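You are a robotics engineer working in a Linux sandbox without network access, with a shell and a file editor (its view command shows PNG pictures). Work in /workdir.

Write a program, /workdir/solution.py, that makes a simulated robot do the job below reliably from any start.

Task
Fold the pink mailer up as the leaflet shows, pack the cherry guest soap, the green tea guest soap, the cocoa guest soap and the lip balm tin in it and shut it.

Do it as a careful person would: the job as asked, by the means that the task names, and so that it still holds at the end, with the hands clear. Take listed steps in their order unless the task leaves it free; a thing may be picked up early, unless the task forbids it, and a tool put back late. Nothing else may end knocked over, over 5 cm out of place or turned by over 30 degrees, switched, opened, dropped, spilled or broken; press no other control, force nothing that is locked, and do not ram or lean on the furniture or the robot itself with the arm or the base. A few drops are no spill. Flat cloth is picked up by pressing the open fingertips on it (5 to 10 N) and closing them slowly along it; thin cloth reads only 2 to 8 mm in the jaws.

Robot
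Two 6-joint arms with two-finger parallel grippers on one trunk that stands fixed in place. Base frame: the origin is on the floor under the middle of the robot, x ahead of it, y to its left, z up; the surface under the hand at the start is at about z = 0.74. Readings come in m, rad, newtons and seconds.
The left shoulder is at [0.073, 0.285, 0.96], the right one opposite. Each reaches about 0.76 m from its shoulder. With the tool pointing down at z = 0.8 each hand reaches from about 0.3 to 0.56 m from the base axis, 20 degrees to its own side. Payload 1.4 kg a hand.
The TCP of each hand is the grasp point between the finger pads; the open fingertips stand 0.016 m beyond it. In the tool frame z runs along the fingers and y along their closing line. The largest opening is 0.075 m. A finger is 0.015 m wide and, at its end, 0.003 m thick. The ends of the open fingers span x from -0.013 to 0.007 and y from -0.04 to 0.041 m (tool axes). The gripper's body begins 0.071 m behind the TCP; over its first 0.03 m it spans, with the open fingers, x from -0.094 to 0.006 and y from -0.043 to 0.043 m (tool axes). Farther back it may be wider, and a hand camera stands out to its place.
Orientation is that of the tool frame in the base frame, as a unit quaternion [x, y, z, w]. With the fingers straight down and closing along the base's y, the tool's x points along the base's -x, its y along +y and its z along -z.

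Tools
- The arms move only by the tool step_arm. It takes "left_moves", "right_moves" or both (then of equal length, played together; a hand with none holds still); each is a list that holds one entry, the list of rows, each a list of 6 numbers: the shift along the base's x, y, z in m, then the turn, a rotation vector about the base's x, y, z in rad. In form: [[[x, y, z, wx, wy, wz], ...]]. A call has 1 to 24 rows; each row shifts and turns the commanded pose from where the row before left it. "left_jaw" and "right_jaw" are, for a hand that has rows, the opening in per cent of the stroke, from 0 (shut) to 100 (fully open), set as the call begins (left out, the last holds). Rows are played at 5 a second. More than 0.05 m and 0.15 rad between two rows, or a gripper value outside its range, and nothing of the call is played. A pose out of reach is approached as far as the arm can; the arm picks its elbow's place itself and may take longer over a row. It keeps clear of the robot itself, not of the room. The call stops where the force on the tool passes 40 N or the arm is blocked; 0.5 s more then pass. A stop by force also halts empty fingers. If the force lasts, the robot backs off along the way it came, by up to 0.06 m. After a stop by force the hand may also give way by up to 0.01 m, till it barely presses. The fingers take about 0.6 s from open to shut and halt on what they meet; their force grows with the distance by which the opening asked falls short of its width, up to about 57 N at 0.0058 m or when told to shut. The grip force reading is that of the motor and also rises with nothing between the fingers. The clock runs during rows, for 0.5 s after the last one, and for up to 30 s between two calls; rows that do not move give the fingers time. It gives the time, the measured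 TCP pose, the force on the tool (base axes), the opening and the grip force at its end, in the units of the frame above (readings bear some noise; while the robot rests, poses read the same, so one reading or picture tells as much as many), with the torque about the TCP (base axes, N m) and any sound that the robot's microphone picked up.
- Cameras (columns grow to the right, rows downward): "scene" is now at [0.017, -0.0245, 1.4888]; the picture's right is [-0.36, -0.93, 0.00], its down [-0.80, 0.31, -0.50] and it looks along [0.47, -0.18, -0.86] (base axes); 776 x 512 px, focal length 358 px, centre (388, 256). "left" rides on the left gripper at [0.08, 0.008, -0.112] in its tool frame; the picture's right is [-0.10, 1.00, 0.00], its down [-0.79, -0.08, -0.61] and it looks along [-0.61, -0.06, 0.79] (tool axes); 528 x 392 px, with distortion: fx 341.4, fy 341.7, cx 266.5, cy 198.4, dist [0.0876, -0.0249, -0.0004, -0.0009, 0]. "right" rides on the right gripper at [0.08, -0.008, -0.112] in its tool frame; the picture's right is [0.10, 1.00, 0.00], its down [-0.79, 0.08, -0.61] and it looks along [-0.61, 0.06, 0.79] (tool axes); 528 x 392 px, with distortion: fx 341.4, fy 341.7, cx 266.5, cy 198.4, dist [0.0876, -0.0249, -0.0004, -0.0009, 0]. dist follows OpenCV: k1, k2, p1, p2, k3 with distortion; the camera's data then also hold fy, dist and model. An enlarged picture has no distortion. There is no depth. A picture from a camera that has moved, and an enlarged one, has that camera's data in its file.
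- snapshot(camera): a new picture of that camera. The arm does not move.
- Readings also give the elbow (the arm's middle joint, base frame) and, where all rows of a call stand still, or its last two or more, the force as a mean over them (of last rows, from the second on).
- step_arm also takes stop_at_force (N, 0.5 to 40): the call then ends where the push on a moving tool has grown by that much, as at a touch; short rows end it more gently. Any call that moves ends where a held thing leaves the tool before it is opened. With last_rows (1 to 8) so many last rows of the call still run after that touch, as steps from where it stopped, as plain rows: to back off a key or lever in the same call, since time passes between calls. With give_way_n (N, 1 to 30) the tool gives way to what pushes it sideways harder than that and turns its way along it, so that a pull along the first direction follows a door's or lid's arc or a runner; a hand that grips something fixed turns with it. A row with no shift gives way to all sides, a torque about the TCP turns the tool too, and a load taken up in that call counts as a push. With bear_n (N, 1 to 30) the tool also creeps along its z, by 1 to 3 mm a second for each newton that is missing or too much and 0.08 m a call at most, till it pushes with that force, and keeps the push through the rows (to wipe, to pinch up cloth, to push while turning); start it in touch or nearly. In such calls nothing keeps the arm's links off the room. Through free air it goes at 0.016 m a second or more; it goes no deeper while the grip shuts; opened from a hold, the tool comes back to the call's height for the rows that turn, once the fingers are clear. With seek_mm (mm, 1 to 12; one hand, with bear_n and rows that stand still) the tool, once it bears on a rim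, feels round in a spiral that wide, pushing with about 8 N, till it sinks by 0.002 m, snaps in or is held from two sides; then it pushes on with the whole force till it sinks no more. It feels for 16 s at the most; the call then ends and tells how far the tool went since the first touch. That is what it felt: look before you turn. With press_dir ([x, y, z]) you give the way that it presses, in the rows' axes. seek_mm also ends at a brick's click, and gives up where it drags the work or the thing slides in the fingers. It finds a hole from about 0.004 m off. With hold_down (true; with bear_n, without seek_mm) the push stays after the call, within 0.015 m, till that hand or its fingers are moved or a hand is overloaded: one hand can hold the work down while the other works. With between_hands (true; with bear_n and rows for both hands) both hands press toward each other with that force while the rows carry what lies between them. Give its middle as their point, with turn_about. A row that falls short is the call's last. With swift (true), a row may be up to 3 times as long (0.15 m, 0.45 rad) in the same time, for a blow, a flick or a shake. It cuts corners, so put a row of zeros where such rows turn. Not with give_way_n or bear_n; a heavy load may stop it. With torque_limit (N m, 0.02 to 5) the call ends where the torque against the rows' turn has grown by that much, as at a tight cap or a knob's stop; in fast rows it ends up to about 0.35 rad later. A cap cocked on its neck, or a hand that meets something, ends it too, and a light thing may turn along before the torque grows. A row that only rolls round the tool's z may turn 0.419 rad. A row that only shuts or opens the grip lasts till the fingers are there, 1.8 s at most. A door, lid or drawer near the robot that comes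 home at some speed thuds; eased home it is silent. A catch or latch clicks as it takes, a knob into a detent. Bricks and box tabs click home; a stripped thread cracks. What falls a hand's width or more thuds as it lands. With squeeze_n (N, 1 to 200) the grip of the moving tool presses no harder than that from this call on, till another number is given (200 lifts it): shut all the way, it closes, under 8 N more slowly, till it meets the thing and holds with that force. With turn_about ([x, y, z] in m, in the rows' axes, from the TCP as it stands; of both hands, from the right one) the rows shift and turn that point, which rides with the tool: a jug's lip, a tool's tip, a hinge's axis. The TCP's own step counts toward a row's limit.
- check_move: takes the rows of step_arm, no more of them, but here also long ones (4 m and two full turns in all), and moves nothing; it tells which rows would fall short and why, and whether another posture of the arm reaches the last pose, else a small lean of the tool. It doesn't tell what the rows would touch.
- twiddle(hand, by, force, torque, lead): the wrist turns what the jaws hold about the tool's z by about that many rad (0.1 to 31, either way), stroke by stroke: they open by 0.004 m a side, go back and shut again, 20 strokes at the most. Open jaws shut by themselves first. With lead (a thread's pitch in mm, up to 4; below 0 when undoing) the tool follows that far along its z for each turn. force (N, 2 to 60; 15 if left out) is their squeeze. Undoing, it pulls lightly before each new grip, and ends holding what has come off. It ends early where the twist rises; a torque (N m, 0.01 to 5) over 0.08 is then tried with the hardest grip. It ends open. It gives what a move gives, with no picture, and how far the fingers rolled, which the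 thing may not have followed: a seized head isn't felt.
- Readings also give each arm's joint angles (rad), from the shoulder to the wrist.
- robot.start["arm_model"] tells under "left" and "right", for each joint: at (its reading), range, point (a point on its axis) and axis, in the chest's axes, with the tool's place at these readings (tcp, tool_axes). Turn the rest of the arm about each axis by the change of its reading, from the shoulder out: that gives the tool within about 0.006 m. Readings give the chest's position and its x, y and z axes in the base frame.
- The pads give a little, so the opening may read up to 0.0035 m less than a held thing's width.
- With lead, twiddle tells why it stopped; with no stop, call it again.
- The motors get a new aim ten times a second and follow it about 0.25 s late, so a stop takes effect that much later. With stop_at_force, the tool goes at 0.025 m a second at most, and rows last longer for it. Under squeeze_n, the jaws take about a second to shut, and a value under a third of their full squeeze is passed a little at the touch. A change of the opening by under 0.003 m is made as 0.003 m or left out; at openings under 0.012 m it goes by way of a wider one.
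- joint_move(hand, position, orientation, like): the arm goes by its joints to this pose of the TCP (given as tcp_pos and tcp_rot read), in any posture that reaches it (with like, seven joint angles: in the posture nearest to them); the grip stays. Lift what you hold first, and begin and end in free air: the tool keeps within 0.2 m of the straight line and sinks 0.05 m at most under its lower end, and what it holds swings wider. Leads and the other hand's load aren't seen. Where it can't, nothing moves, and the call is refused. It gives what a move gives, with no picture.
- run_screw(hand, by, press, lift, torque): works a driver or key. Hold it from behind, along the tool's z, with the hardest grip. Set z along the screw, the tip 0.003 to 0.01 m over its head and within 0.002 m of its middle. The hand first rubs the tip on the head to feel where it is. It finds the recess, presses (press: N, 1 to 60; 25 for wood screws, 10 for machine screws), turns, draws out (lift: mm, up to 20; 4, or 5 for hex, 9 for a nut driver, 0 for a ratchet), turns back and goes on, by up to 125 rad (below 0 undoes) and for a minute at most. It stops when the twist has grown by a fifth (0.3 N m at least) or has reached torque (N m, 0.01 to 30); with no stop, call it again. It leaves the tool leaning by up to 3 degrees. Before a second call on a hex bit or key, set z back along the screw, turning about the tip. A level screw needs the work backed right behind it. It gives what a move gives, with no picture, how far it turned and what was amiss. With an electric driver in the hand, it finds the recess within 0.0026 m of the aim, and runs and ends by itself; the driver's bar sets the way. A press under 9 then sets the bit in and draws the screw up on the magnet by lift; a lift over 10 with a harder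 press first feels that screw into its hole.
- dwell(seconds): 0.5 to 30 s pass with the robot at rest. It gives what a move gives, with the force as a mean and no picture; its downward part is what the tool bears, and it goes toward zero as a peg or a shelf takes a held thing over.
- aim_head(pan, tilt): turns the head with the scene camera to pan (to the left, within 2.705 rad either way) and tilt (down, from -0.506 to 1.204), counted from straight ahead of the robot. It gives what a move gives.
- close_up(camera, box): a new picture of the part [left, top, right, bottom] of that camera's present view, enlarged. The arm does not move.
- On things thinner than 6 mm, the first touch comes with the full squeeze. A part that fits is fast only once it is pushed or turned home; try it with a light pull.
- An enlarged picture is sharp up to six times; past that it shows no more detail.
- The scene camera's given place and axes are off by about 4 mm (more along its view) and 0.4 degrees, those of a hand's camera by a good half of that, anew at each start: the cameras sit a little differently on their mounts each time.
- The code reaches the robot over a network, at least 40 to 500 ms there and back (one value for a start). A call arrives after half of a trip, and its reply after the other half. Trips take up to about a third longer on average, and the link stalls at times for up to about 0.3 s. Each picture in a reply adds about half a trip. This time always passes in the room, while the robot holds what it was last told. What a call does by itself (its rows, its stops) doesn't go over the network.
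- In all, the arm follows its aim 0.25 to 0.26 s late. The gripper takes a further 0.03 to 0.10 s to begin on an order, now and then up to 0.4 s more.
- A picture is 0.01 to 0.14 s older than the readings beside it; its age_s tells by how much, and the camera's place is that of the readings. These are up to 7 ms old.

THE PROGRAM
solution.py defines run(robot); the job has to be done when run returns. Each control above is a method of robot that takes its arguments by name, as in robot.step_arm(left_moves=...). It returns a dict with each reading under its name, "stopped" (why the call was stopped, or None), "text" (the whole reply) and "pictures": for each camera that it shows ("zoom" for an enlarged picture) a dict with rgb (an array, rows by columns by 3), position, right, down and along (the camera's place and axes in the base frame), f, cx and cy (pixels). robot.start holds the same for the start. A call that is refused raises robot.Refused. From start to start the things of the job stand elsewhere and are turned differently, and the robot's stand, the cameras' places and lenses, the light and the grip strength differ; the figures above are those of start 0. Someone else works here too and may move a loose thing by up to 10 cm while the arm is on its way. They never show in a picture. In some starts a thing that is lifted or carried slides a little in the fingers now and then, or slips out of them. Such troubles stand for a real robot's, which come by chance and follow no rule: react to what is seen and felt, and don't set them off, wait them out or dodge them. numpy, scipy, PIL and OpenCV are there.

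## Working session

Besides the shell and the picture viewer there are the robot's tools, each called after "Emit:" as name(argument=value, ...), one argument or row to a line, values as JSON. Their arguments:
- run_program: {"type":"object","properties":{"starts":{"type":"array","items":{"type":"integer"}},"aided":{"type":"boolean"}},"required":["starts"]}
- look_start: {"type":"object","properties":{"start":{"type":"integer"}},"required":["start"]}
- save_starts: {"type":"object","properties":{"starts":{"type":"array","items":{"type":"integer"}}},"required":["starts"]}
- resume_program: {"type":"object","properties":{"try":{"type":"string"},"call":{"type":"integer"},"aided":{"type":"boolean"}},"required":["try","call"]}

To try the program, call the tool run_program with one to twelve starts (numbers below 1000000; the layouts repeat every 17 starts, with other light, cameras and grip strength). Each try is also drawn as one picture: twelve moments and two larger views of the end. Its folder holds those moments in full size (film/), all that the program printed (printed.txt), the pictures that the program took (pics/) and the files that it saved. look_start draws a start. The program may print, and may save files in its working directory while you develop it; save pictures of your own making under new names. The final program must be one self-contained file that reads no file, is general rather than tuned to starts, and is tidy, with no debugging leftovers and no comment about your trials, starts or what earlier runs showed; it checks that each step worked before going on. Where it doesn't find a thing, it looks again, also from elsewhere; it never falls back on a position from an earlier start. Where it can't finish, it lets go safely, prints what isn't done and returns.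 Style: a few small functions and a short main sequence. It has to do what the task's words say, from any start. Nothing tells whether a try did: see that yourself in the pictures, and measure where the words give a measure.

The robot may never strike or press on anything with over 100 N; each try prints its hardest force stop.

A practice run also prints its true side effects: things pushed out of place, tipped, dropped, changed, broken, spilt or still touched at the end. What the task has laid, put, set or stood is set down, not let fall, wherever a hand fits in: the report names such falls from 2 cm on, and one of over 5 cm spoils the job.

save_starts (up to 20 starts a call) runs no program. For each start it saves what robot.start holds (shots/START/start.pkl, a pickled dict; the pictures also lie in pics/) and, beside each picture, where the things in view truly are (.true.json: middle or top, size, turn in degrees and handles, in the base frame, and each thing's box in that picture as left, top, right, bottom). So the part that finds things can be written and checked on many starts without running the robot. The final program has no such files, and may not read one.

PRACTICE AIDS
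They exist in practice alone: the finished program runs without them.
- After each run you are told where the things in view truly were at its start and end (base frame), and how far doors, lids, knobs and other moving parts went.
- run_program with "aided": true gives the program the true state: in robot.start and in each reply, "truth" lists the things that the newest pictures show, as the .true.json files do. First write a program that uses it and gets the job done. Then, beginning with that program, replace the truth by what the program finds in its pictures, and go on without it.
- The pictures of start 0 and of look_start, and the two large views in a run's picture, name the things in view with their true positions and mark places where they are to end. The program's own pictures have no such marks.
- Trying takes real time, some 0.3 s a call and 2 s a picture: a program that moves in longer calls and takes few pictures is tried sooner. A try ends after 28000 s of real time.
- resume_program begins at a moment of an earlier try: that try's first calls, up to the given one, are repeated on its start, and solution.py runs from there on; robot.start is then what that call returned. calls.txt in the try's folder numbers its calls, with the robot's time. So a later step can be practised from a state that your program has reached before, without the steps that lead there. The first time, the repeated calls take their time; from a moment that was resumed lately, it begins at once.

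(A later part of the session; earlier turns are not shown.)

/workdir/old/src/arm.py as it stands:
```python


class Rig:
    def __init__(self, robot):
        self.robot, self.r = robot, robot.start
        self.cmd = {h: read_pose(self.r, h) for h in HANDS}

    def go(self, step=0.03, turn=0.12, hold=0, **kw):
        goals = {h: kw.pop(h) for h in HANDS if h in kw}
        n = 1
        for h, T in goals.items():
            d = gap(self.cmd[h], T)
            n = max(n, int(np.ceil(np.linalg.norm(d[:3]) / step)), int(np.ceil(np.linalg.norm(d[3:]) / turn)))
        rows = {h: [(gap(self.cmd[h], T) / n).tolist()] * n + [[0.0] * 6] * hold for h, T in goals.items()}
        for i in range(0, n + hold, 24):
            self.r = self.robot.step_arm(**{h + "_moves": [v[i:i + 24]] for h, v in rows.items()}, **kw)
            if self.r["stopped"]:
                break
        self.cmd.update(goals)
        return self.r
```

```bash
cd /workdir && cat dev.py
```

```text
import glob,pickle,os,copy,time
for _f in sorted(glob.glob('/workdir/src/*.py')): exec(compile(open(_f).read(),_f,'exec'))
np.set_printoptions(precision=1,suppress=True,linewidth=200)
NM={'F':'front','B':'back','LID':'lid','T':'tuck','lo':'left outer','lt':'left top','li':'left inner','ro':'right outer','rt':'right top','ri':'right inner','lfe':'left front ear','rfe':'right front ear','lbe':'left back ear','rbe':'right back ear','lw':'left wing','rw':'right wing'}
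SN={v:k for k,v in NM.items()}
def tname(n):
    n=n[12:].replace(' wall','').replace('lid wing','wing'); return 'tuck' if 'tuck' in n else n
def sn(a): return np.sin(np.radians(a))
def cs(a): return np.cos(np.radians(a))
def long(a): return {NM.get(k,k):v for k,v in a.items()}
class Spy:
    def __init__(s,robot,n): s.robot,s.n,s.start,s.Refused=robot,n,robot.start,robot.Refused
    def __getattr__(s,k):
        def f(**kw):
            s.n+=1
            return getattr(s.robot,k)(**kw)
        return f
class Dev(Rig):
    def __init__(s,robot,start,resume=None):
        Rig.__init__(s,Spy(robot,resume[1] if resume else 0)); s.log=open('log.txt','w'); s.states={}; s.last=None
        cal=pickle.load(open(f'/workdir/cal_{start}.pkl','rb'))
        for h in SIDE: e=cal[h][:17].copy(); e[12:15]*=1e3; s.arms[h].errors=e
        if resume:
            st=pickle.load(open(f'/workdir/runs/{resume[0]}/states.pkl','rb')); s.states={k:v for k,v in st.items() if k<=resume[1]}
            arms,s.M,s.cam,s.angles,s.clutter=copy.deepcopy(s.states[max(s.states)])
            for h in SIDE: s.arms[h].__dict__.update(arms[h])
        else: s.cam={k:v for k,v in robot.start['pictures']['scene'].items() if k!='rgb'}
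        s.truth(robot.start)
    def truth(s,r):
        s.seen={}
        for t in r.get('truth') or []:
            if t['name']=='pink mailer':
                s.mt=(t['centre'],t['yaw'],t['tilt'])
                if not getattr(s,'frozen',0) and t['tilt']<3: s.M=pose([*np.array(t['centre'][:2])*1e3,740],rot(Z,t['yaw']+90))
            elif 'now' in t: s.seen[tname(t['name'])]=t['now']
            elif 'board' in t['name']: s.clutter[t['name']]=prism([(-40,-100),(40,-100),(40,100),(-40,100)],0,26)@inv(pose([*np.array(t['centre'][:2])*1e3,740],rot(Z,t['yaw'])))
        s.changed={k:v for k,v in s.seen.items() if abs(v-s.angles.get(k,0))>.4}
        s.angles.update(s.changed)
    def at(s,h): return (inv(s.M)@s.arms[h].tip())[:3,3]
    def note(s,tag='',hands=()):
        o=f"{s.robot.n} {tag} "+' '.join(f"{h[0]}{s.at(h)} P{s.arms[h].push()@s.M[:3,:3]}"+(f" w{s.arms[h].opening:.1f}/{s.reply[h+'_finger_force']:.0f}" if s.arms[h].opening>1 else '') for h in hands)
        o+=' '+' '.join(f'{SN.get(k,k)}={v:g}' for k,v in s.changed.items())
        if s.last!=getattr(s,'mt',None): o+=f' M{s.mt}'; s.last=s.mt
        if hands:
            if s.reply['stopped']: o+=f" STOP {s.reply['stopped'][:260]}"
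            for k,v in s.reply.items():
                if 'sound' in k or 'micro' in k or 'reach' in k or 'heard' in k: o+=f' [{k}: {v}]'
        print(o,file=s.log,flush=True)
        s.states[s.robot.n]=copy.deepcopy(({h:vars(a) for h,a in s.arms.items()},s.M,s.cam,s.angles,s.clutter)); pickle.dump(s.states,open('states.pkl','wb'))
    def play(s,paths,tag='',**kw):
        ok=Rig.play(s,paths,**kw); s.truth(s.reply); s.note(tag,list(paths))
        if any('out of reach' in k for k in s.reply): raise Exception('reach')
        return ok
    def q(s,h,p,R): return s.arms[h].solve(s.M@pose(p,R))
    def mv(s,h,p,R,tag='',F=(0,0,0),**kw):
        return s.go(h,s.arms[h].leaning(s.q(h,p,R),s.M[:3,:3]@F),tag=tag,**kw)
    def fly(s,h,p,R,jaw=None): s.travel(h,s.q(h,p,R),jaw)
    def press(s,h,F,tag='press',q=None,**kw):
        a=s.arms[h]; s.go(h,a.leaning(a.q if q is None else q,s.M[:3,:3]@F),tag=tag,**kw)
    def servo(s,h,p,R,tag='',n=1,cap=12,**kw):
        a=s.arms[h]
        for i in range(n):
            s.go(h,s.q(h,p,R)+(a.aim-a.q)*(1 if i else .9),tag=tag,**kw)
            if norm(a.push())>cap: return False
            if norm(s.at(h)-p)<1.5: break
        return True
    def hold(s,h,p,R,N=20,jaw=0,up=30):
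        s.fly(h,(*p,up),R,jaw); s.mv(h,(*p,6),R); s.mv(h,(*p,0),R,F=[0,0,-5]); s.press(h,[0,0,-N])
    def look(s,p=(0,0,30),half=130):
        c=s.cam; q=(apply(s.M,p)-np.array(c['position'])*1e3)@np.array([c['right'],c['down'],c['along']]).T; x,y=q[:2]/q[2]*c['f']+[c['cx'],c['cy']]; k=half/q[2]*c['f']
        s.truth(s.robot.close_up(camera='scene',box=[int(max(x-1.5*k,0)),int(max(y-k,0)),int(min(x+1.5*k,776)),int(min(y+k,512))])); s.note('look')
    def snap(s,c='scene'): s.truth(s.robot.snapshot(camera=c)); s.note('snap')
    def pt(s,name,p,**kw): return apply(frames(np.eye(4),{**s.angles,**long(kw)})[NM.get(name,name)],p)
    def pick(s,h,keys,pref=None,opening=0,other=True,skip=(),cands=None):
        "keys: (tip, angles[, turn])"
        R=ANY_WAY if cands is None else np.array(cands)
        sc=np.zeros(len(R)) if pref is None else pref(R)
        idx=np.nonzero(sc>-50)[0]; m=np.full((len(idx),5),999.)
        for k in keys:
            P=k[0](R[idx]) if callable(k[0]) else k[0]
            m=np.minimum(m,s.room(h,s.q(h,P,(k[2] if len(k)>2 else np.eye(3))@R[idx]),opening,long(k[1]),[NM.get(k,k) for k in skip],other))
        v=np.minimum(m/[12,25,15,12,30],1).min(1)*10+sc[idx]+np.minimum(m/[30,50,30,30,60],1).sum(1)*.3
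        i=v.argmax(); B=R[idx[i]]
        print('   pick',h,f'lean {np.degrees(np.arccos(-B[2,2])):.0f} toward {np.degrees(np.arctan2(B[1,2],B[0,2])):.0f} x-az {np.degrees(np.arctan2(B[1,0],B[0,0])):.0f}',m[i],file=s.log,flush=True)
        return B
    def pinch(s,h,A,d,R0,tilt,w=63,N=22,S=12,look=False,slide=8):
        "A: tip place of inner finger (2d), d: unit direction toward the edge"
        d=np.array([*d,0.]); ax=np.cross(d,Z); A=np.array([*A,3.]); arm=s.arms[h]
        def at(a,w,dz=0): Rt=rot(ax,a); return A+Rt@d*w/2+[0,0,dz],Rt@R0
        s.fly(h,*at(-2.5,w,30),jaw=75); s.servo(h,*at(-2.5,w,10),n=3)
        s.mv(h,*at(-2.5,w,0),F=[0,0,-6]); s.mv(h,*at(-2.5,w,0),F=[0,0,-N])
        s.go(h,jaw=w-slide,rest=3,squeeze_n=200); s.go(h,jaw=0,rest=4,squeeze_n=S)
        w2=arm.opening; A=A+d*(w-w2-2); side=np.sign(R0[:,1]@d)
        for a in np.linspace(0,tilt,4)[1:]:
            s.go(h,arm.leaning(s.q(h,*at(a,w2+2)),[0,0,-N],[0,-side*w2/2,0],s.M[:3,:3]@ax*150),tag=f'tilt{a:.0f}',turn=.1)
        if look: s.look(at(0,w)[0],90)
        s.mv(h,*at(tilt,w2,3),'open',jaw=75,rest=2); 
        p,R=at(tilt,w2,10); s.mv(h,p-R[:,2]*25,R,'off')
TWO=[rot(Z,y)@rot(Y,l)@DOWN for y in range(0,360,15) for l in range(-50,51,10)]

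def drag(s,h,P,R,goal,N=8):
    s.hold(h,P,R,N=N,jaw=75); a=s.arms[h]; T=a.tip(); D=goal@inv(s.M); d=gap(s.M,goal); way=[]
    for f in np.linspace(0,1,5)[1:]:
        Mi=pose(s.M[:3,3]+f*d[:3],spin(f*d[3:])@s.M[:3,:3]); way.append(a.leaning(a.solve(Mi@inv(s.M)@T),np.r_[d[:2]/norm(d[:2])*N*.45*(f<1),-N]))
    s.go(h,*way,tag='drag',step=15)
def arc(s,h,hold,R,panel,P,angs,Rad,T,N,ff=.5,tag='',off=np.zeros(3),**kw):
    a=s.arms[h]; b=s.arms[OTHER[h]]; name=NM.get(panel,panel); par,at,ax,_=PANELS[name]; A=[];B=[]
    for an,r,t in zip(angs,np.broadcast_to(Rad,len(angs)),np.broadcast_to(T,len(angs))):
        p=s.pt(panel,P,**{panel:an}); c=s.pt(par,[*at,1.5]); w=frames(np.eye(4),s.angles)[par][:3,:3]@ax
        rad=p-c; rad-=w*(rad@w); rad/=norm(rad); F=s.M[:3,:3]@(-r*rad+t*np.cross(w,rad))
        A.append(a.leaning(s.q(h,p+off,R),F,R.T@-off)); B.append(b.leaning(hold,[*(-ff*F[:2]),-N]))
    return s.play({h:A,OTHER[h]:B},tag=tag or f'arc{angs[-1]}',**kw)
Dev.drag=drag; Dev.arc=arc

def pinch(s,h,E,d,R0,tilt,N,S,Rp,L=63,M=250,steps=(10,20,30,38),inset=8):
    "E: point on the edge (2d), d: outward unit direction"
    d=np.array([*d,0.]); ax=np.cross(d,Z); arm=s.arms[h]; side=np.sign(R0[:,1]@d); W=s.M[:3,:3]; name=None
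    A=np.array([*E,3.])-d*(L+inset)
    def at(a,w,dz=0): Rt=rot(ax,a); return A+Rt@d*w/2+[0,0,dz],Rt@R0
    s.fly(h,*at(-2.5,75,25),jaw=75); s.servo(h,*at(-2.5,75,9),n=3)
    s.go(h,arm.leaning(s.q(h,*at(-2.5,75)),[0,0,-6],[0,-side*18,0]))
    w=L+inset
    s.go(h,arm.leaning(s.q(h,*at(-2.5,w)),[0,0,-N],[0,-side*24,0]),arm.leaning(s.q(h,*at(-2.5,w)),[0,0,-N]-W@d*Rp,[0,-side*30,0]),rest=1)
    s.go(h,jaw=0,rest=5,squeeze_n=S,tag=f'N{N} S{S} R{Rp}')
    for a in steps:
        s.go(h,arm.leaning(s.q(h,*at(a,w)),[0,0,-N]-W@d*Rp,[0,-side*w/2,0],W@ax*M*min(1,a/25)),tag=f'tilt{a:.0f}',turn=.06)
        if arm.opening<40: break
    s.go(h,s.q(h,*at(a,w,3)),jaw=75,rest=1); p,R=at(a,w,10); s.mv(h,p-R[:,2]*20,R,'off')
Dev.pinch=pinch

HOLDS=np.array([tool(y,l,t) for l in range(0,51,10) for t in range(0,360 if l else 1,20) for y in range(0,360,30)])
def lean_many(h,q,F):
    fr=chain(h,q); sg=SIDE[h]
    J=np.stack([np.cross(f[:,:3,:3]@ax,fr[6][:,:3,3]-f[:,:3,3]) for f,ax in zip(fr,(-sg*Z,Y,Y,Y,-sg*X,-sg*Z))],1)
    return J@np.array(F,float)/STIFFNESS
def holder(s,h,spots,keys,N=15,skip=(),opening=0):
    "keys: (q of the other arm, its opening, angles)"
    a=s.arms[h]; b=s.arms[OTHER[h]]; t0=time.time()
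    P=np.array([(*p[:2],3.) for p in spots]); cost=np.repeat([p[2] if len(p)>2 else 0 for p in spots],len(HOLDS))
    T=pose(P[:,None],HOLDS[None]).reshape(-1,4,4); q=a.solve(s.M@T)
    dq=lean_many(h,q,[0,0,-N]); lag=abs(dq[:,3:5]).max(1)
    ok=(np.minimum(q-LOW,HIGH-q).min(1)>.12)&(np.minimum(q+dq-LOW,HIGH-q-dq).min(1)>.08)&(lag<.135); T,q,dq,lag,cost=T[ok],q[ok],dq[ok],lag[ok],cost[ok]
    m=np.full((len(q),5),999.); B=a.balls(q,opening); C=spheres(h,q+dq,opening)
    for qo,op,ang in keys:
        m=np.minimum(m,s.room(h,q,opening,long(ang),skip,False)); m[:,4]=np.minimum(m[:,4],np.minimum(arm_gap(B,b.balls(qo,op))+5,arm_gap(C,spheres(b.hand,qo,op))))
    v=np.minimum(m/[15,25,12,10,35],1).min(1)*10+np.minimum(m/[30,50,30,30,60],1).sum(1)*.3-lag*5-cost
    i=v.argmax(); R=T[i,:3,:3]
    print('   holder',h,T[i,:2,3],f'lean {np.degrees(np.arccos(-R[2,2])):.0f} toward {np.degrees(np.arctan2(R[1,2],R[0,2])):.0f} lag {lag[i]:.2f}',m[i],f'{time.time()-t0:.1f}s',file=s.log,flush=True)
    return T[i,:2,3],R
def hold(s,h,p,R,N=15,jaw=0,up=25):
    a=s.arms[h]; s.fly(h,(*p,up),R,jaw); s.go(h,s.q(h,(*p,9),R)+(a.aim-a.q)*.5)
    s.go(h,a.leaning(s.q(h,(*p,2),R),[0,0,-4]),step=4,turn=.02); s.press(h,[0,0,-N],step=8,turn=.06); return a.q
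Dev.holder=holder; Dev.hold=hold

class Walk:
    def __init__(k,g,h,E,d,R0,w=40):
        k.g,k.h,k.E,k.d,k.R0,k.w=g,h,np.array([*E,1.]),np.array([*d,0.]),R0,w; side=np.sign(R0[:,1]@k.d)
        k.S=np.array([6,side*w/2,0]); k.L=np.array([-6,side*w/2,0]); k.ax=np.cross(k.d,Z)
    def ori(k,psi,gam,lam): R0=k.R0; return rot(k.ax,-lam)@rot(np.cross(R0[:,0],Z),-gam)@rot(np.cross(R0[:,0],-k.d),-psi)@R0
    def q(k,p,R,pt): return k.g.q(k.h,p-R@pt,R)
    def step(k,p,R,F,tag,pt,hq=None,N=15,**kw):
        g=k.g; arm=g.arms[k.h]; F=g.M[:3,:3]@np.array(F,float); P={k.h:[arm.leaning(k.q(p,R,pt),F,pt)]}
        if hq is not None: P[OTHER[k.h]]=[g.arms[OTHER[k.h]].leaning(hq,[*(-.4*F[:2]),-N])]
        g.play(P,tag=tag,**{'step':6,'turn':.08,**kw})
        T=inv(g.M)@arm.tip(); print('      S',apply(T,k.S),'L',apply(T,k.L),file=g.log)
    def run(k,Rad=4,lift=10,lam=32,hq=None,N=15,gam=25):
        g,h,E,d,L=k.g,k.h,k.E,k.d,k.L; arm=g.arms[h]; R=k.ori(7,0,6)
        g.servo(h,E+d*8+[0,0,10]-R@L,R,n=2)
        g.go(h,arm.leaning(k.q(E+d*6-Z,R,L),[0,0,-3],L),step=4,turn=.02)
        k.step(E-Z,R,-d*Rad-2*Z,'butt',L,hq,N,rest=1)
        k.step(E+lift*Z,R,-d*Rad+.5*Z,'lift',L,hq,N)
        k.step(E+lift*Z,k.ori(7,gam,6),-d*Rad+.5*Z,'roll',L,hq,N)
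        k.step(E+(lift-3)*Z,k.ori(0,gam,lam),-d*Rad+.5*Z,'lean',L,hq,N)

class Fake:
    Refused=Exception
    def __init__(s,n):
        s.start=pickle.load(open(f'/workdir/shots/{n}/start.pkl','rb'))
        import json; j=json.load(open(f'/workdir/shots/{n}/pics/000_scene.true.json')); s.start['truth']=j if isinstance(j,list) else j.get('things',j)
def offline(n):
    import sys; os.makedirs('/tmp/off',exist_ok=True); os.chdir('/tmp/off')
    g=Dev(Fake(n),14); g.log=sys.stdout
    for a in g.arms.values(): a.errors[:]=0
    return g

def trial(k,hq,N,Rad=5,lift=8,psi=7,gam=25,lam0=6,lam=30,psi2=-3,sg=1,turn=.14,pre=0):
    "sg=1: L leads and S drops; -1: S leads and L drops"
    g,h,E,d=k.g,k.h,k.E,k.d; arm=g.arms[h]; o=g.arms[OTHER[h]]; A,B=(k.L,k.S)[::sg]; W=g.M[:3,:3]
    ori=lambda p,ga,l:k.ori(sg*p,sg*ga,l)
    lean=lambda p,R,F,pt:arm.leaning(k.q(p,R,pt),W@np.array(F,float),pt)
    R=ori(psi,pre,lam0); log=g.log; g.log=open('detail.txt','a')
    g.go(h,k.q(E+d*10+10*Z,R,A))
    g.go(h,lean(E+d*7-Z,R,[0,0,-3],A),step=4,turn=.02)
    H=o.leaning(hq,[*(.4*Rad*(W@d)[:2]),-N])
    g.play({h:[lean(E-Z,R,-d*Rad-2*Z,A)],o.hand:[H]},step=8,turn=.06); z0=apply(inv(g.M)@arm.tip(),A)
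    F=-d*Rad+.5*Z; top=E+lift*Z
    way=[lean(top,R,F+3*Z,A),lean(top,ori(psi,gam,lam0),F+2*Z,A),lean(top,ori(psi2,gam,lam),F*.6+2*Z,A)]
    g.go(h,*way,turn=turn); b1=g.angles.get('back',0); p1=apply(inv(g.M)@arm.tip(),B)
    g.go(h,lean(E+2*Z,ori(psi2,gam,lam),-d*3,B),step=10); b2=g.angles.get('back',0); p2=apply(inv(g.M)@arm.tip(),B)
    g.go(h,k.q(E+d*20+8*Z,ori(psi2,gam,lam),B))
    g.log=log; print(f'R{Rad} lift{lift} psi{psi} gam{gam} lam0={lam0} sg{sg} pre{pre}: butt',z0,'walk',b1,p1,'under',b2,p2,'rest',g.angles.get('back',0),g.angles.get('front',0),g.mt,file=log,flush=True)

def pinch2(s,h,E,d,R0,N,S,L=60,inset=7,M=70,steps=(10,25,40,55),fly=True):
    d=np.array([*d,0.]); ax=np.cross(d,Z); arm=s.arms[h]; side=np.sign(R0[:,1]@d); W=s.M[:3,:3]
    A=np.array([*E,3.])-d*(L+inset); w=L+inset
    def at(a,w,dz=0): Rt=rot(ax,a); return A+Rt@d*w/2+[0,0,dz],Rt@R0
    if fly: s.fly(h,*at(-2.5,75,25),jaw=75)
    s.servo(h,*at(-2.5,75,9),n=2)
    s.go(h,arm.leaning(s.q(h,*at(-2.5,75,-1)),[0,0,-5]),step=4,turn=.02)
    s.go(h,arm.leaning(s.q(h,*at(-2.5,75)),[0,0,-N],[0,-side*24,0]),step=8,turn=.06)
    s.go(h,arm.leaning(s.q(h,*at(-2.5,w)),[0,0,-N],[0,-side*24,0]),jaw=0,rest=6,squeeze_n=S,tag=f'N{N} S{S}')
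    for a in steps:
        r=L*np.array([cs(a),sn(a)])+[inset,0]; t=np.degrees(np.arctan2(r[1],r[0]))
        s.go(h,arm.leaning(s.q(h,*at(t,norm(r))),[0,0,-N],[0,-side*w/2,0],W@ax*M*min(1,a/25)),tag=f'tilt{a:.0f}',turn=.08)
        if arm.opening<40: break
    s.go(h,s.q(h,*at(t,w,3)),jaw=75,rest=1,squeeze_n=200); p,R=at(t,w,10); s.mv(h,p-R[:,2]*30,R,'off')
Dev.pinch2=pinch2

def cam(k,hq,N,Rad=3,psi=8,gam=30,lam0=9,lam=32,psi2=-3,sg=1,turn=.08,Fz=2,pan='back',lift=0):
    g,h,E,d=k.g,k.h,k.E*[1,1,0],k.d; arm=g.arms[h]; o=g.arms[OTHER[h]]; A,B=(k.L,k.S)[::sg]; W=g.M[:3,:3]
    ori=lambda p,ga,l:k.ori(sg*p,sg*ga,l)
    lean=lambda p,R,F,pt:arm.leaning(k.q(p,R,pt),W@np.array(F,float),pt)
    R=ori(psi,0,lam0); log=g.log; g.log=open('detail.txt','a')
    g.go(h,k.q(E+d*14+8*Z,R,A),jaw=k.w)
    g.go(h,lean(E+d*9-Z,R,[0,0,-3],A),step=5,turn=.03)
    H=o.leaning(hq,[*(.4*Rad*(W@d)[:2]),-N]); F=-d*(Rad+.4*Fz)-Fz*Z
    g.play({h:[lean(E-Z,R,F,A)],o.hand:[H]},step=8,turn=.06); T=inv(g.M)@arm.tip(); z0=apply(T,A); P=apply(T,B)
< truncated lines 228-251 >
...ef leave(g,h,up=30,**kw):
    a=g.arms[h]; g.go(h,a.q,a.solve(pose(up*Z)@a.tip()),tag='leave',**kw)

def part(g,name,st): st=long(st); return frames(st.get('floor',g.M),{**g.angles,**st})[NM.get(name,name)]
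def carry(g,h,name,G,states,F=(0,0,0),T=(0,0,0),pt=(0,0,0)):
    a=g.arms[h]; W=g.M[:3,:3]
    return [a.leaning(a.solve(part(g,name,st)@G),W@np.array(F,float),pt,W@np.array(T,float)) for st in states]
def tipped(M,b,at=-64): return M@about([at,0,0],rot(Y,b))
def rolled(M,b,at): return M@about([0,at,0],rot(X,b))
def grip(p,ang,flip):
    "hand pose in the flat drawing: pointing along azimuth ang in the card's plane"
    z=rot(Z,ang)@X; y=Z*flip; return pose([*p,1.5],np.c_[np.cross(y,z),y,z])

GOOD=np.array([14,25,12,10,30.])
def worry(m): 
    x=np.maximum(1-m/GOOD,0); return (x*x*8+x*2).sum(-1)+np.maximum(1-m/(2.5*GOOD),0).sum(-1)*.3
FING=np.array([(x,y*s_,z) for z,xs,y in ((0,(-6,6),3),(-10,(-14,6),4),(-20,(-23,6),5.5),(-30,(-31,6),7),(-42,(-41,6),11)) for x in xs for s_ in (1,-1)],float)
def key(g,panel,P,st,also=(),cost=None,back=0,Rs=ANY_WAY,face=-1):
    "the closed fingers under a panel"
    T=part(g,panel,st); W=g.M[:3,:3]; R=W@Rs; Rl=T[:3,:3].T@R; pts=np.array([*P,0])+FING@Rl.transpose(0,2,1)
    ins=np.min([(pts[...,:2]@PRISMS[NM.get(n,n)][:8,:2].T+PRISMS[NM.get(n,n)][:8,3]).max(-1) for n in (panel,*also)],0)<2
    t=np.where(ins,-face*pts[...,2],-99).max(1)+back
    tip=np.c_[np.tile(P,(len(R),1)),face*t+(3 if face>0 else 0)]
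    c=np.where(-face*Rl[:,2,2]>-.72,0,np.inf)+t/40+(0 if cost is None else cost(Rs))
    return dict(T=pose(apply(T,tip),R),c=c,st=long(st),n=-face*T[:3,2])
def sweep(g,h,keys,opening=0,other=False,skip=(),K=150,wd=1.5):
    a=g.arms[h]; best=None; t0=time.time()
    for k in keys:
        q=a.solve(k['T']); ok=(np.minimum(q-LOW,HIGH-q).min(1)>.08)&np.isfinite(k['c']); q=q[ok]; idx=np.nonzero(ok)[0]
        m=g.room(h,q,k.get('w',opening),k['st'],[NM.get(n,n) for n in k.get('skip',skip)],other); c=worry(m)+k['c'][ok]
        if best is not None:
            D=(q*q).sum(1)[:,None]+(pq*pq).sum(1)-2*q@pq.T; D=D*wd+best; frm=D.argmin(1); c=c+D.min(1)
        else: frm=np.zeros(len(q),int)
        top=np.argsort(c)[:K*4]; best,pq=c[top],q[top]; k.update(q=pq,frm=frm[top],m=m[top],idx=idx[top])
    i=0; out=[]
    for k in keys[::-1]:
        R=g.M[:3,:3].T@k['T'][k['idx'][i],:3,:3]; out.append((k['q'][i],f"lean {np.degrees(np.arccos(-R[2,2])):.0f} to {np.degrees(np.arctan2(R[1,2],R[0,2])):.0f} x{np.degrees(np.arctan2(R[1,0],R[0,0])):.0f} {k['m'][i]}")); i=k['frm'][i]
    print(f'   sweep {h} cost {best[0]:.1f} {time.time()-t0:.1f}s',*['\n       '+o[1] for o in out[::-1]],file=g.log,flush=True)
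    return [o[0] for o in out[::-1]],best[0]
def back_keys(g,h,B0):
    s=SIDE[h]; wn=h+' wing'; ks=[key(g,'lid',(195,s*175),{'B':B0},(wn,),back=0)]
    ks=[key(g,'lid',(195,s*v),{'B':B,'LID':L},(wn,),back=bk) for B,L,v,bk in ((B0,0,125,8),(B0+12,6,115,0),(50,13,108,0),(72,13,98,0),(92,13,85,0),(108,13,78,0))]
    return ks

def ear_keys(g,h,end,st={}):
    s=SIDE[h]; n=f'{h} {end} ear'; sg=1 if end=='back' else -1
    return [key(g,n,(sg*(64+hh),s*(99.8+r)),{**st,n:e},back=bk) for e,hh,r,bk in ((0,32,44,9),(0,32,44,0),(35,34,44,0),(70,36,42,0),(105,36,40,0))]
def ear_keys(g,h,end,st={}):
    s=SIDE[h]; n=f'{h} {end} ear'; sg=1 if end=='back' else -1; B0=g.angles['back']; e0=g.angles.get(n,0)
    return [key(g,n,(sg*(64+hh),s*(99.8+r)),{**st,n:e,**({'B':B} if sg>0 else {})},back=bk) for e,hh,r,bk,B in ((e0,28,44,10,B0),(e0,28,44,0,B0),(25,24,44,0,88),(55,24,44,0,92),(85,28,42,0,90),(120,30,40,0,85))]
def side_R(g,h,lam,pitch,yaw=0): return rot(X,-SIDE[h]*lam)@rot(Y,-pitch)@tool(yaw)
def flap(h,a,b1,b2=None): return {h+' outer':a,h+' top':b1,h+' inner':b1 if b2 is None else b2}
def moved(k,d): return dict(k,T=pose(np.array(d,float))@k['T'])
def sideq(g,o,u,v,z,lam=0,w=0,F=(0,0),pitch=22):
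    s=SIDE[o]; R=side_R(g,o,lam,pitch*(1-lam/50)); pt=np.array([0,-s*w/2,0]); q=g.q(o,np.array([u,s*v,z])-R@pt,R)
    return g.arms[o].leaning(q,g.M[:3,:3]@[0,s*F[0],F[1]],pt)
def choose_grip(g,h,name,Gs,states,skip=(),w=40,back=50,other=True,cost=0):
    a=g.arms[h]; Gs=np.array(Gs); sk=[NM.get(n,n) for n in (name,*skip)]
    T0=part(g,name,states[0])@Gs; m=g.room(h,a.solve(T0@pose([0,0,-back])),w,long(states[0]),(),other); m=np.minimum(m,g.room(h,a.solve(T0),w,long(states[0]),sk,other))
    for st in states: m=np.minimum(m,g.room(h,a.solve(part(g,name,st)@Gs),3,long(st),sk,other))
    c=worry(m)+cost; i=c.argmin(); print('   grip',h,name,Gs[i,:2,3],f'ang {np.degrees(np.arctan2(Gs[i,1,2],Gs[i,0,2])):.0f} flip {Gs[i,2,1]:.0f} cost {c[i]:.1f}',m[i],file=g.log,flush=True)
    return Gs[i]
def take(g,h,name,G,st={},w=40,back=50):
    a=g.arms[h]; T=part(g,name,st)@G
    g.travel(h,a.solve(T@pose([0,0,-back])),jaw=w); g.go(h,a.solve(T),step=20); g.go(h,jaw=0,rest=2,squeeze_n=200,tag='grip')
def drop(g,h,w=30,back=55):
    a=g.arms[h]; g.go(h,a.q); g.go(h,jaw=w,rest=1); g.go(h,a.solve(a.tip()@pose([0,0,-back])),tag='let go')

def sync(g):
    g.frozen=0; g.truth(g.reply); g.frozen=1
def held(g,h,name='F'): return inv(part(g,name,{}))@g.arms[h].tip()
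def ears(g,o,G):
    h=OTHER[o]; arm=g.arms[o]
    g.go(h,*carry(g,h,'F',G,[{'F':88}],F=[0,0,-9]),tag='press')
    for end in ('front','back'):
        ks=ear_keys(g,o,end); qs,c=sweep(g,o,ks,other=True)
        g.travel(o,arm.solve(arm.tip(qs[0])@pose([0,0,-35])),jaw=0); g.go(o,qs[0])
        g.go(o,*[arm.leaning(q,k['n']*2) for q,k in zip(qs[2:],ks[2:])],step=20,tag=end)
        g.go(o,arm.solve(pose([0,0,45])@arm.tip()@pose([0,0,-25])),tag='off')
def lift_flap(g,o,G):
    h=OTHER[o]; arm=g.arms[o]; s=SIDE[o]; c=o[0]
    up={'floor':g.M@about([0,-s*237,0],rot(X,s*8)),'F':62}
    g.go(h,*carry(g,h,'F',G,[{'F':62}],F=[0,0,-2]),*carry(g,h,'F',G,[up]),tag='roll')
    n=c+'i'; P=(-42,s*215); al=(c+'o',c+'t'); cost=lambda R:abs(R[:,0,1])*1.5
    k0=key(g,n,P,up,al,cost,back=6)
    ks=[moved(k0,g.M[:3,:3]@[0,s*38,0]),k0,key(g,n,P,{'F':62,**flap(o,14,0)},al,cost)]+[key(g,n,(-42,s*v),{'F':F,**flap(o,a,3)},al,cost) for a,v,F in ((35,212,62),(55,208,65),(75,205,72))]
    qs,_=sweep(g,o,ks,other=True,skip=(c+'fe',c+'be'))
    g.angles['floor']=up['floor']; g.travel(o,qs[0],jaw=0); del g.angles['floor']; g.go(o,qs[1])
    g.play({h:carry(g,h,'F',G,[{'F':62}],F=[0,0,-9]),o:[arm.leaning(qs[2],ks[2]['n']*1.5)]},step=10,tag='down')
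    for q,k in zip(qs[3:],ks[3:]):
        g.play({h:carry(g,h,'F',G,[{'F':k['st']['front']}],F=-k['n']@g.M[:3,:3]*[1,1,0]*1.5+[0,0,-9]),o:[arm.leaning(q,k['n']*1.5)]},step=15,tag='up')

def pkey(g,P,st,normal,Rs=ANY_WAY,cost=0):
    "closed fingertips at P (box frame), pushing along normal"
    R=g.M[:3,:3]@Rs; d=Rs[:,:,2]@normal
    return dict(T=pose(apply(g.M,P),R),c=np.where(d>-.1,0,np.inf)+cost,st=long(st),n=g.M[:3,:3]@normal)
def back_ear_keys(g,h):
    s=SIDE[h]; n=f'{h} back ear'; B0=g.angles['back']; ks=[key(g,n,(92,s*143.8),{n:g.angles.get(n,0),'B':B0},back=10)]
    for u,v,B in ((68,142,75),(48,135,75),(42,115,65),(42,82,58)):
        d=np.array([u-64,38.5]); nn=d@[-sn(B),cs(B)]; e=np.degrees(np.arctan2(nn,v-99.8)); st={n:e,'B':B}
        ks.append(pkey(g,(u,s*v,40),st,g.M[:3,:3].T@part(g,n,st)[:3,2]))
    return ks
def ears(g,o,G):
    h=OTHER[o]; arm=g.arms[o]
    g.go(h,*carry(g,h,'F',G,[{'F':72}],F=[0,0,-9]),tag='press')
    for end in ('front','back'):
        ks=ear_keys(g,o,end) if end=='front' else back_ear_keys(g,o); qs,c=sweep(g,o,ks,other=True)
        g.travel(o,arm.solve(arm.tip(qs[0])@pose([0,0,-35])),jaw=0); g.go(o,qs[0])
        g.go(o,*[arm.leaning(q,k['n']*2) for q,k in zip(qs[1:],ks[1:])],step=20,tag=end)
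        g.go(o,arm.solve(pose([0,0,45])@arm.tip()@pose([0,0,-25])),tag='off')
def lift_flap(g,o,G):
    h=OTHER[o]; arm=g.arms[o]; s=SIDE[o]; c=o[0]
    up={'floor':g.M@about([0,-s*103,0],rot(X,s*13)),'F':62}
    g.go(h,*carry(g,h,'F',G,[{'F':62}],F=[0,0,-2]),*carry(g,h,'F',G,[up],F=[0,0,-3],T=[s*100,0,0]),tag='roll')
    n=c+'i'; al=(c+'o',c+'t'); cost=lambda R:abs(R[:,0,1])*1.5
    ks=[key(g,n,(-42,s*v),{'F':F,**flap(o,a,3)},al,cost) for a,v,F in ((17,210,62),(35,212,62),(55,208,65),(75,205,72))]
    qs,_=sweep(g,o,ks,other=True,skip=(c+'fe',c+'be'))
    g.angles['floor']=up['floor']; g.travel(o,arm.solve(arm.tip(qs[0])@pose([0,0,-45])),jaw=0); del g.angles['floor']; g.go(o,qs[0])
    g.go(h,*carry(g,h,'F',G,[{'F':62}],F=[0,0,-9]),step=15,tag='down')
    for q,k in zip(qs[1:],ks[1:]):
        g.play({h:carry(g,h,'F',G,[{'F':k['st']['front']}],F=-k['n']@g.M[:3,:3]*[1,1,0]*1.5+[0,0,-9]),o:[arm.leaning(q,k['n']*1.5)]},step=15,tag='up')

def rollq(g,o,v,z,pitch,lam=0,w=75,F=(0,0),uf=-65.5,chk=True):
    s=SIDE[o]; R=rot(X,-s*lam)@rot(Y,-pitch)@tool(-90*s); pt=np.array([0,s*w/2,0])
    q=g.q(o,np.array([uf+(w if w else 37.5)*cs(pitch),s*v,z])-R@pt,R)
    if chk: print('    ',v,z,g.room(o,q,w,skip=[NM[o[0]+k] for k in ('o','t','i','fe','be')]+['front']),file=g.log)
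    return g.arms[o].leaning(q,g.M[:3,:3]@[0,s*F[0],F[1]],pt)
def glide(g,h,q,n=4):
    a=g.arms[h]; A=a.tip(a.aim); d=gap(A,a.tip(q))
    return [a.solve(pose(A[:3,3]+f*d[:3],spin(f*d[3:])@A[:3,:3])) for f in np.linspace(0,1,n+1)[1:]]

def rollq(g,o,u,v,z,az,pitch,lam=0,w=75,F=(0,0),chk=True):
    "az: 0 = straddling the side wall, 90 = second finger toward the front; (u,v,z) is the rolling fingertip"
    s=SIDE[o]; R=rot(X,-s*lam)@rot(Y,-pitch)@tool(s*az); pt=np.array([0,-s*w/2,0])
    if u is None: u=-64+w*abs(R[0,1])+6*abs(R[0,0])
    q=g.q(o,np.array([u,s*v,z])-R@pt,R)
    if chk: print('    ',round(u),v,z,'2nd',np.array([u,s*v,z])-2*R@pt,g.room(o,q,w,skip=[NM[o[0]+k] for k in ('o','t','i','fe','be')]+['front']),file=g.log)
    return g.arms[o].leaning(q,g.M[:3,:3]@[0,s*F[0],F[1]],pt)

def pickR(g,h,cands,pts,w,skip=(),st={},other=True,off=(0,0,0)):
    "cands: (label, R[, cost]); pts: tip places"
    R=np.array([c[1] for c in cands]); T=pose(np.array(pts,float)[:,None]-R@np.array(off,float),R[None])
    m=g.room(h,g.arms[h].solve(g.M@T),w,long(st),[NM.get(k,k) for k in skip],other).min(0); c=worry(m)+np.array([k[2] if len(k)>2 else 0 for k in cands]); i=c.argmin()
    print('   pick',h,cands[i][0],f'{c[i]:.1f}',m[i],file=g.log,flush=True); return R[i]
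def ori(s,az,pitch,lam): return rot(X,-s*lam)@rot(Y,-pitch)@tool(s*az)
def seat(g,o,v=99.5):
    s=SIDE[o]; arm=g.arms[o]
    R=pickR(g,o,[((az,p),ori(s,az,p,0),p/50) for az in (70,90,110,-70,-90,-110) for p in (0,10,20)],[(-15,s*v,68)],0)
    g.travel(o,g.q(o,(-15,s*v,92),R),jaw=0); g.servo(o,(-15,s*v,76),R,n=2)
    for N in (6,15,24):
        g.go(o,arm.leaning(g.q(o,(-15,s*v,67),R),[0,0,-N]),step=6,turn=.04,rest=1,tag=f'N{N}')
    leave(g,o)

def things(g):
    return {t['name']:pose([*np.array(t['centre'])*1e3],rot(Z,t['yaw']+90)) for t in g.reply['truth'] if 'soap' in t['name'] or 'tin' in t['name']}
def pack(g,h,name,T,slot):
    a=g.arms[h]; tin='tin' in name; w=38 if tin else 42
    Gs=np.array([pose(rot(Y,-p)@[0,0,-6*0]+[0,0,-3],rot(Z,y0)@rot(Y,-p)@tool(f)) for p in range(0,46,5) for f in (0,180) for y0 in (range(0,360,20) if tin else (0,180))])
    ps=np.array([p for p in range(0,46,5) for f in (0,180) for y0 in (range(0,360,20) if tin else (0,180))])
    sk=list(g.clutter); m1=np.minimum(g.room(h,a.solve(T@Gs),70,skip=sk),g.room(h,a.solve(pose(90*Z)@T@Gs),70,skip=sk)); best=None
    for y in (range(0,360,20) if tin else (0,180)):
        S=g.M@pose([*slot,12],rot(Z,y)); m=np.minimum(m1,np.minimum(g.room(h,a.solve(S@Gs),w+6),g.room(h,a.solve(pose(80*Z)@S@Gs),w+6))); c=worry(m)+ps/60; i=c.argmin()
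        if best is None or c[i]<best[0]: best=c[i],Gs[i],S,m[i],ps[i]
    c,G,S,m,p=best; print('   pack',name,f'{c:.1f} pitch {p}',m,file=g.log)
    g.travel(h,a.solve(pose(50*Z)@T@G),jaw=70); g.go(h,a.solve(T@G),step=20); g.go(h,jaw=0,rest=4,squeeze_n=15,tag='grip')
    g.go(h,a.solve(pose(90*Z)@T@G)); g.travel(h,a.solve(pose(90*Z)@S@G)); g.go(h,a.solve(pose(10*Z)@S@G),step=20)
    g.go(h,a.leaning(a.solve(S@G),[0,0,-2]),step=6); g.go(h,jaw=w+7,rest=2); g.go(h,a.solve(pose(90*Z)@S@G),tag='out')
def wing(g,o):
    h=OTHER[o]; s=SIDE[o]; arm=g.arms[o]
    G=choose_grip(g,h,'F',[grip((-105,-s*v),s*a,f) for v in (30,45) for a in (-20,-10,0,10,20,30,40) for f in (1,-1)],[{}],other=False,cost=0)
    take(g,h,'F',G); G=held(g,h); g.go(h,*carry(g,h,'F',G,[{}],F=[0,0,-10]),tag='press'); n=o+' wing'
    ks=[key(g,n,(127.3+d,s*(91.4+r)),{n:e},back=bk) for e,d,r,bk in ((0,62,44,10),(0,62,44,0),(35,62,44,0),(70,62,44,0),(105,62,42,0),(138,62,40,0))]
    qs,c=sweep(g,o,ks,other=True)
    g.travel(o,arm.solve(arm.tip(qs[0])@pose([0,0,-35])),jaw=0); g.go(o,qs[0])
    g.go(o,*[arm.leaning(q,k['n']*2) for q,k in zip(qs[2:],ks[2:])],step=20,tag='wing'); g.look((0,0,130),200)
    g.go(o,*qs[-2:2:-1],arm.solve(arm.tip(qs[3])@pose([0,0,-45])),tag='off'); drop(g,h); g.snap(); sync(g)
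def hold_front(g,h,goal=None,N=10):
    s=SIDE[h]
    G=choose_grip(g,h,'F',[grip((-105,s*v),-s*a,f) for v in (35,50) for a in (20,30,40) for f in (1,-1)],[{}]+([{'floor':goal}] if goal is not None else []),other=False,cost=0)
    take(g,h,'F',G); sync(g); G=held(g,h)
    if goal is not None: g.go(h,*carry(g,h,'F',G,[{'floor':goal}],F=[0,0,-2]),tag='shift',step=15); g.snap(); sync(g); G=held(g,h)
    g.go(h,*carry(g,h,'F',G,[{}],F=[0,0,-N]),tag='press')
def wing(g,o):
    s=SIDE[o]; arm=g.arms[o]; n=o+' wing'
    ks=[key(g,n,(127.3+d,s*(91.4+r)),{n:e},back=bk) for e,d,r,bk in ((0,62,44,10),(0,62,44,0),(35,62,44,0),(70,62,44,0),(105,62,42,0),(138,62,40,0))]
    qs,c=sweep(g,o,ks,other=True)
    g.travel(o,arm.solve(arm.tip(qs[0])@pose([0,0,-35])),jaw=0); g.go(o,qs[0])
    for q,k in zip(qs[2:],ks[2:]): g.go(o,arm.leaning(q,k['n']*2.5),step=20,tag='wing')
    g.go(o,*qs[-2:2:-1],arm.solve(arm.tip(qs[3])@pose([0,0,-45])),tag='off'); g.snap(); sync(g)
def hold_tuck(g,h,sts=({'T':8},),N=9):
    s=SIDE[h]; a=g.arms[h]
    G=choose_grip(g,h,'T',[grip((283,s*v),180+s*an,f) for v in (0,25) for an in range(-10,51,10) for f in (1,-1)],sts,w=40,back=45,skip=('LID',),other=False)
    take(g,h,'T',G,sts[0],w=45,back=45); g.go(h,*carry(g,h,'T',G,sts[:1],F=[0,0,-N]),tag='strut'); return G
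def hold_strip(g,h,N=13):
    s=SIDE[h]
    R=pickR(g,h,[((az,p,l),ori(s,az,p,l),abs(l-28)/20) for az in (0,180) for p in (0,15,30) for l in (25,35)],[(-25,s*100.5,68)],0,other=False)
    g.travel(h,g.q(h,(-25,s*103,95),R),jaw=0); g.servo(h,(-25,s*100.5,73),R,n=3)
    g.go(h,g.arms[h].leaning(g.q(h,(-25,s*100.5,65),R),[0,0,-4]),step=4,turn=.02); g.press(h,[0,0,-N],step=8,turn=.06)
def vq(g,o,L,t,p,az,a=32,v=0,w=None,F=0):
    s=SIDE[o]; d=lambda f:np.array([-sn(f),0,cs(f)]); C=np.array([64,v,64.8])+123.7*d(L); P1=C-a*d(L)-1.5*d(L+90); c=d(90+p)
    b,w_=np.linalg.solve(np.c_[-d(L+t),c][::2],(C-1.5*d(L+t+90)-P1)[::2]); w=w or w_
    R=ori(s,az,p,0); q=g.q(o,P1+c*w/2,R); print('    V',L,t,f'b={b:.0f} w={w:.0f}',g.room(o,q,w,long({'LID':L,'T':t}),['lid','tuck']),file=g.log)
    return g.arms[o].leaning(q,g.M[:3,:3]@d(L+90)*F,R.T@(-c*w/2)),w
```

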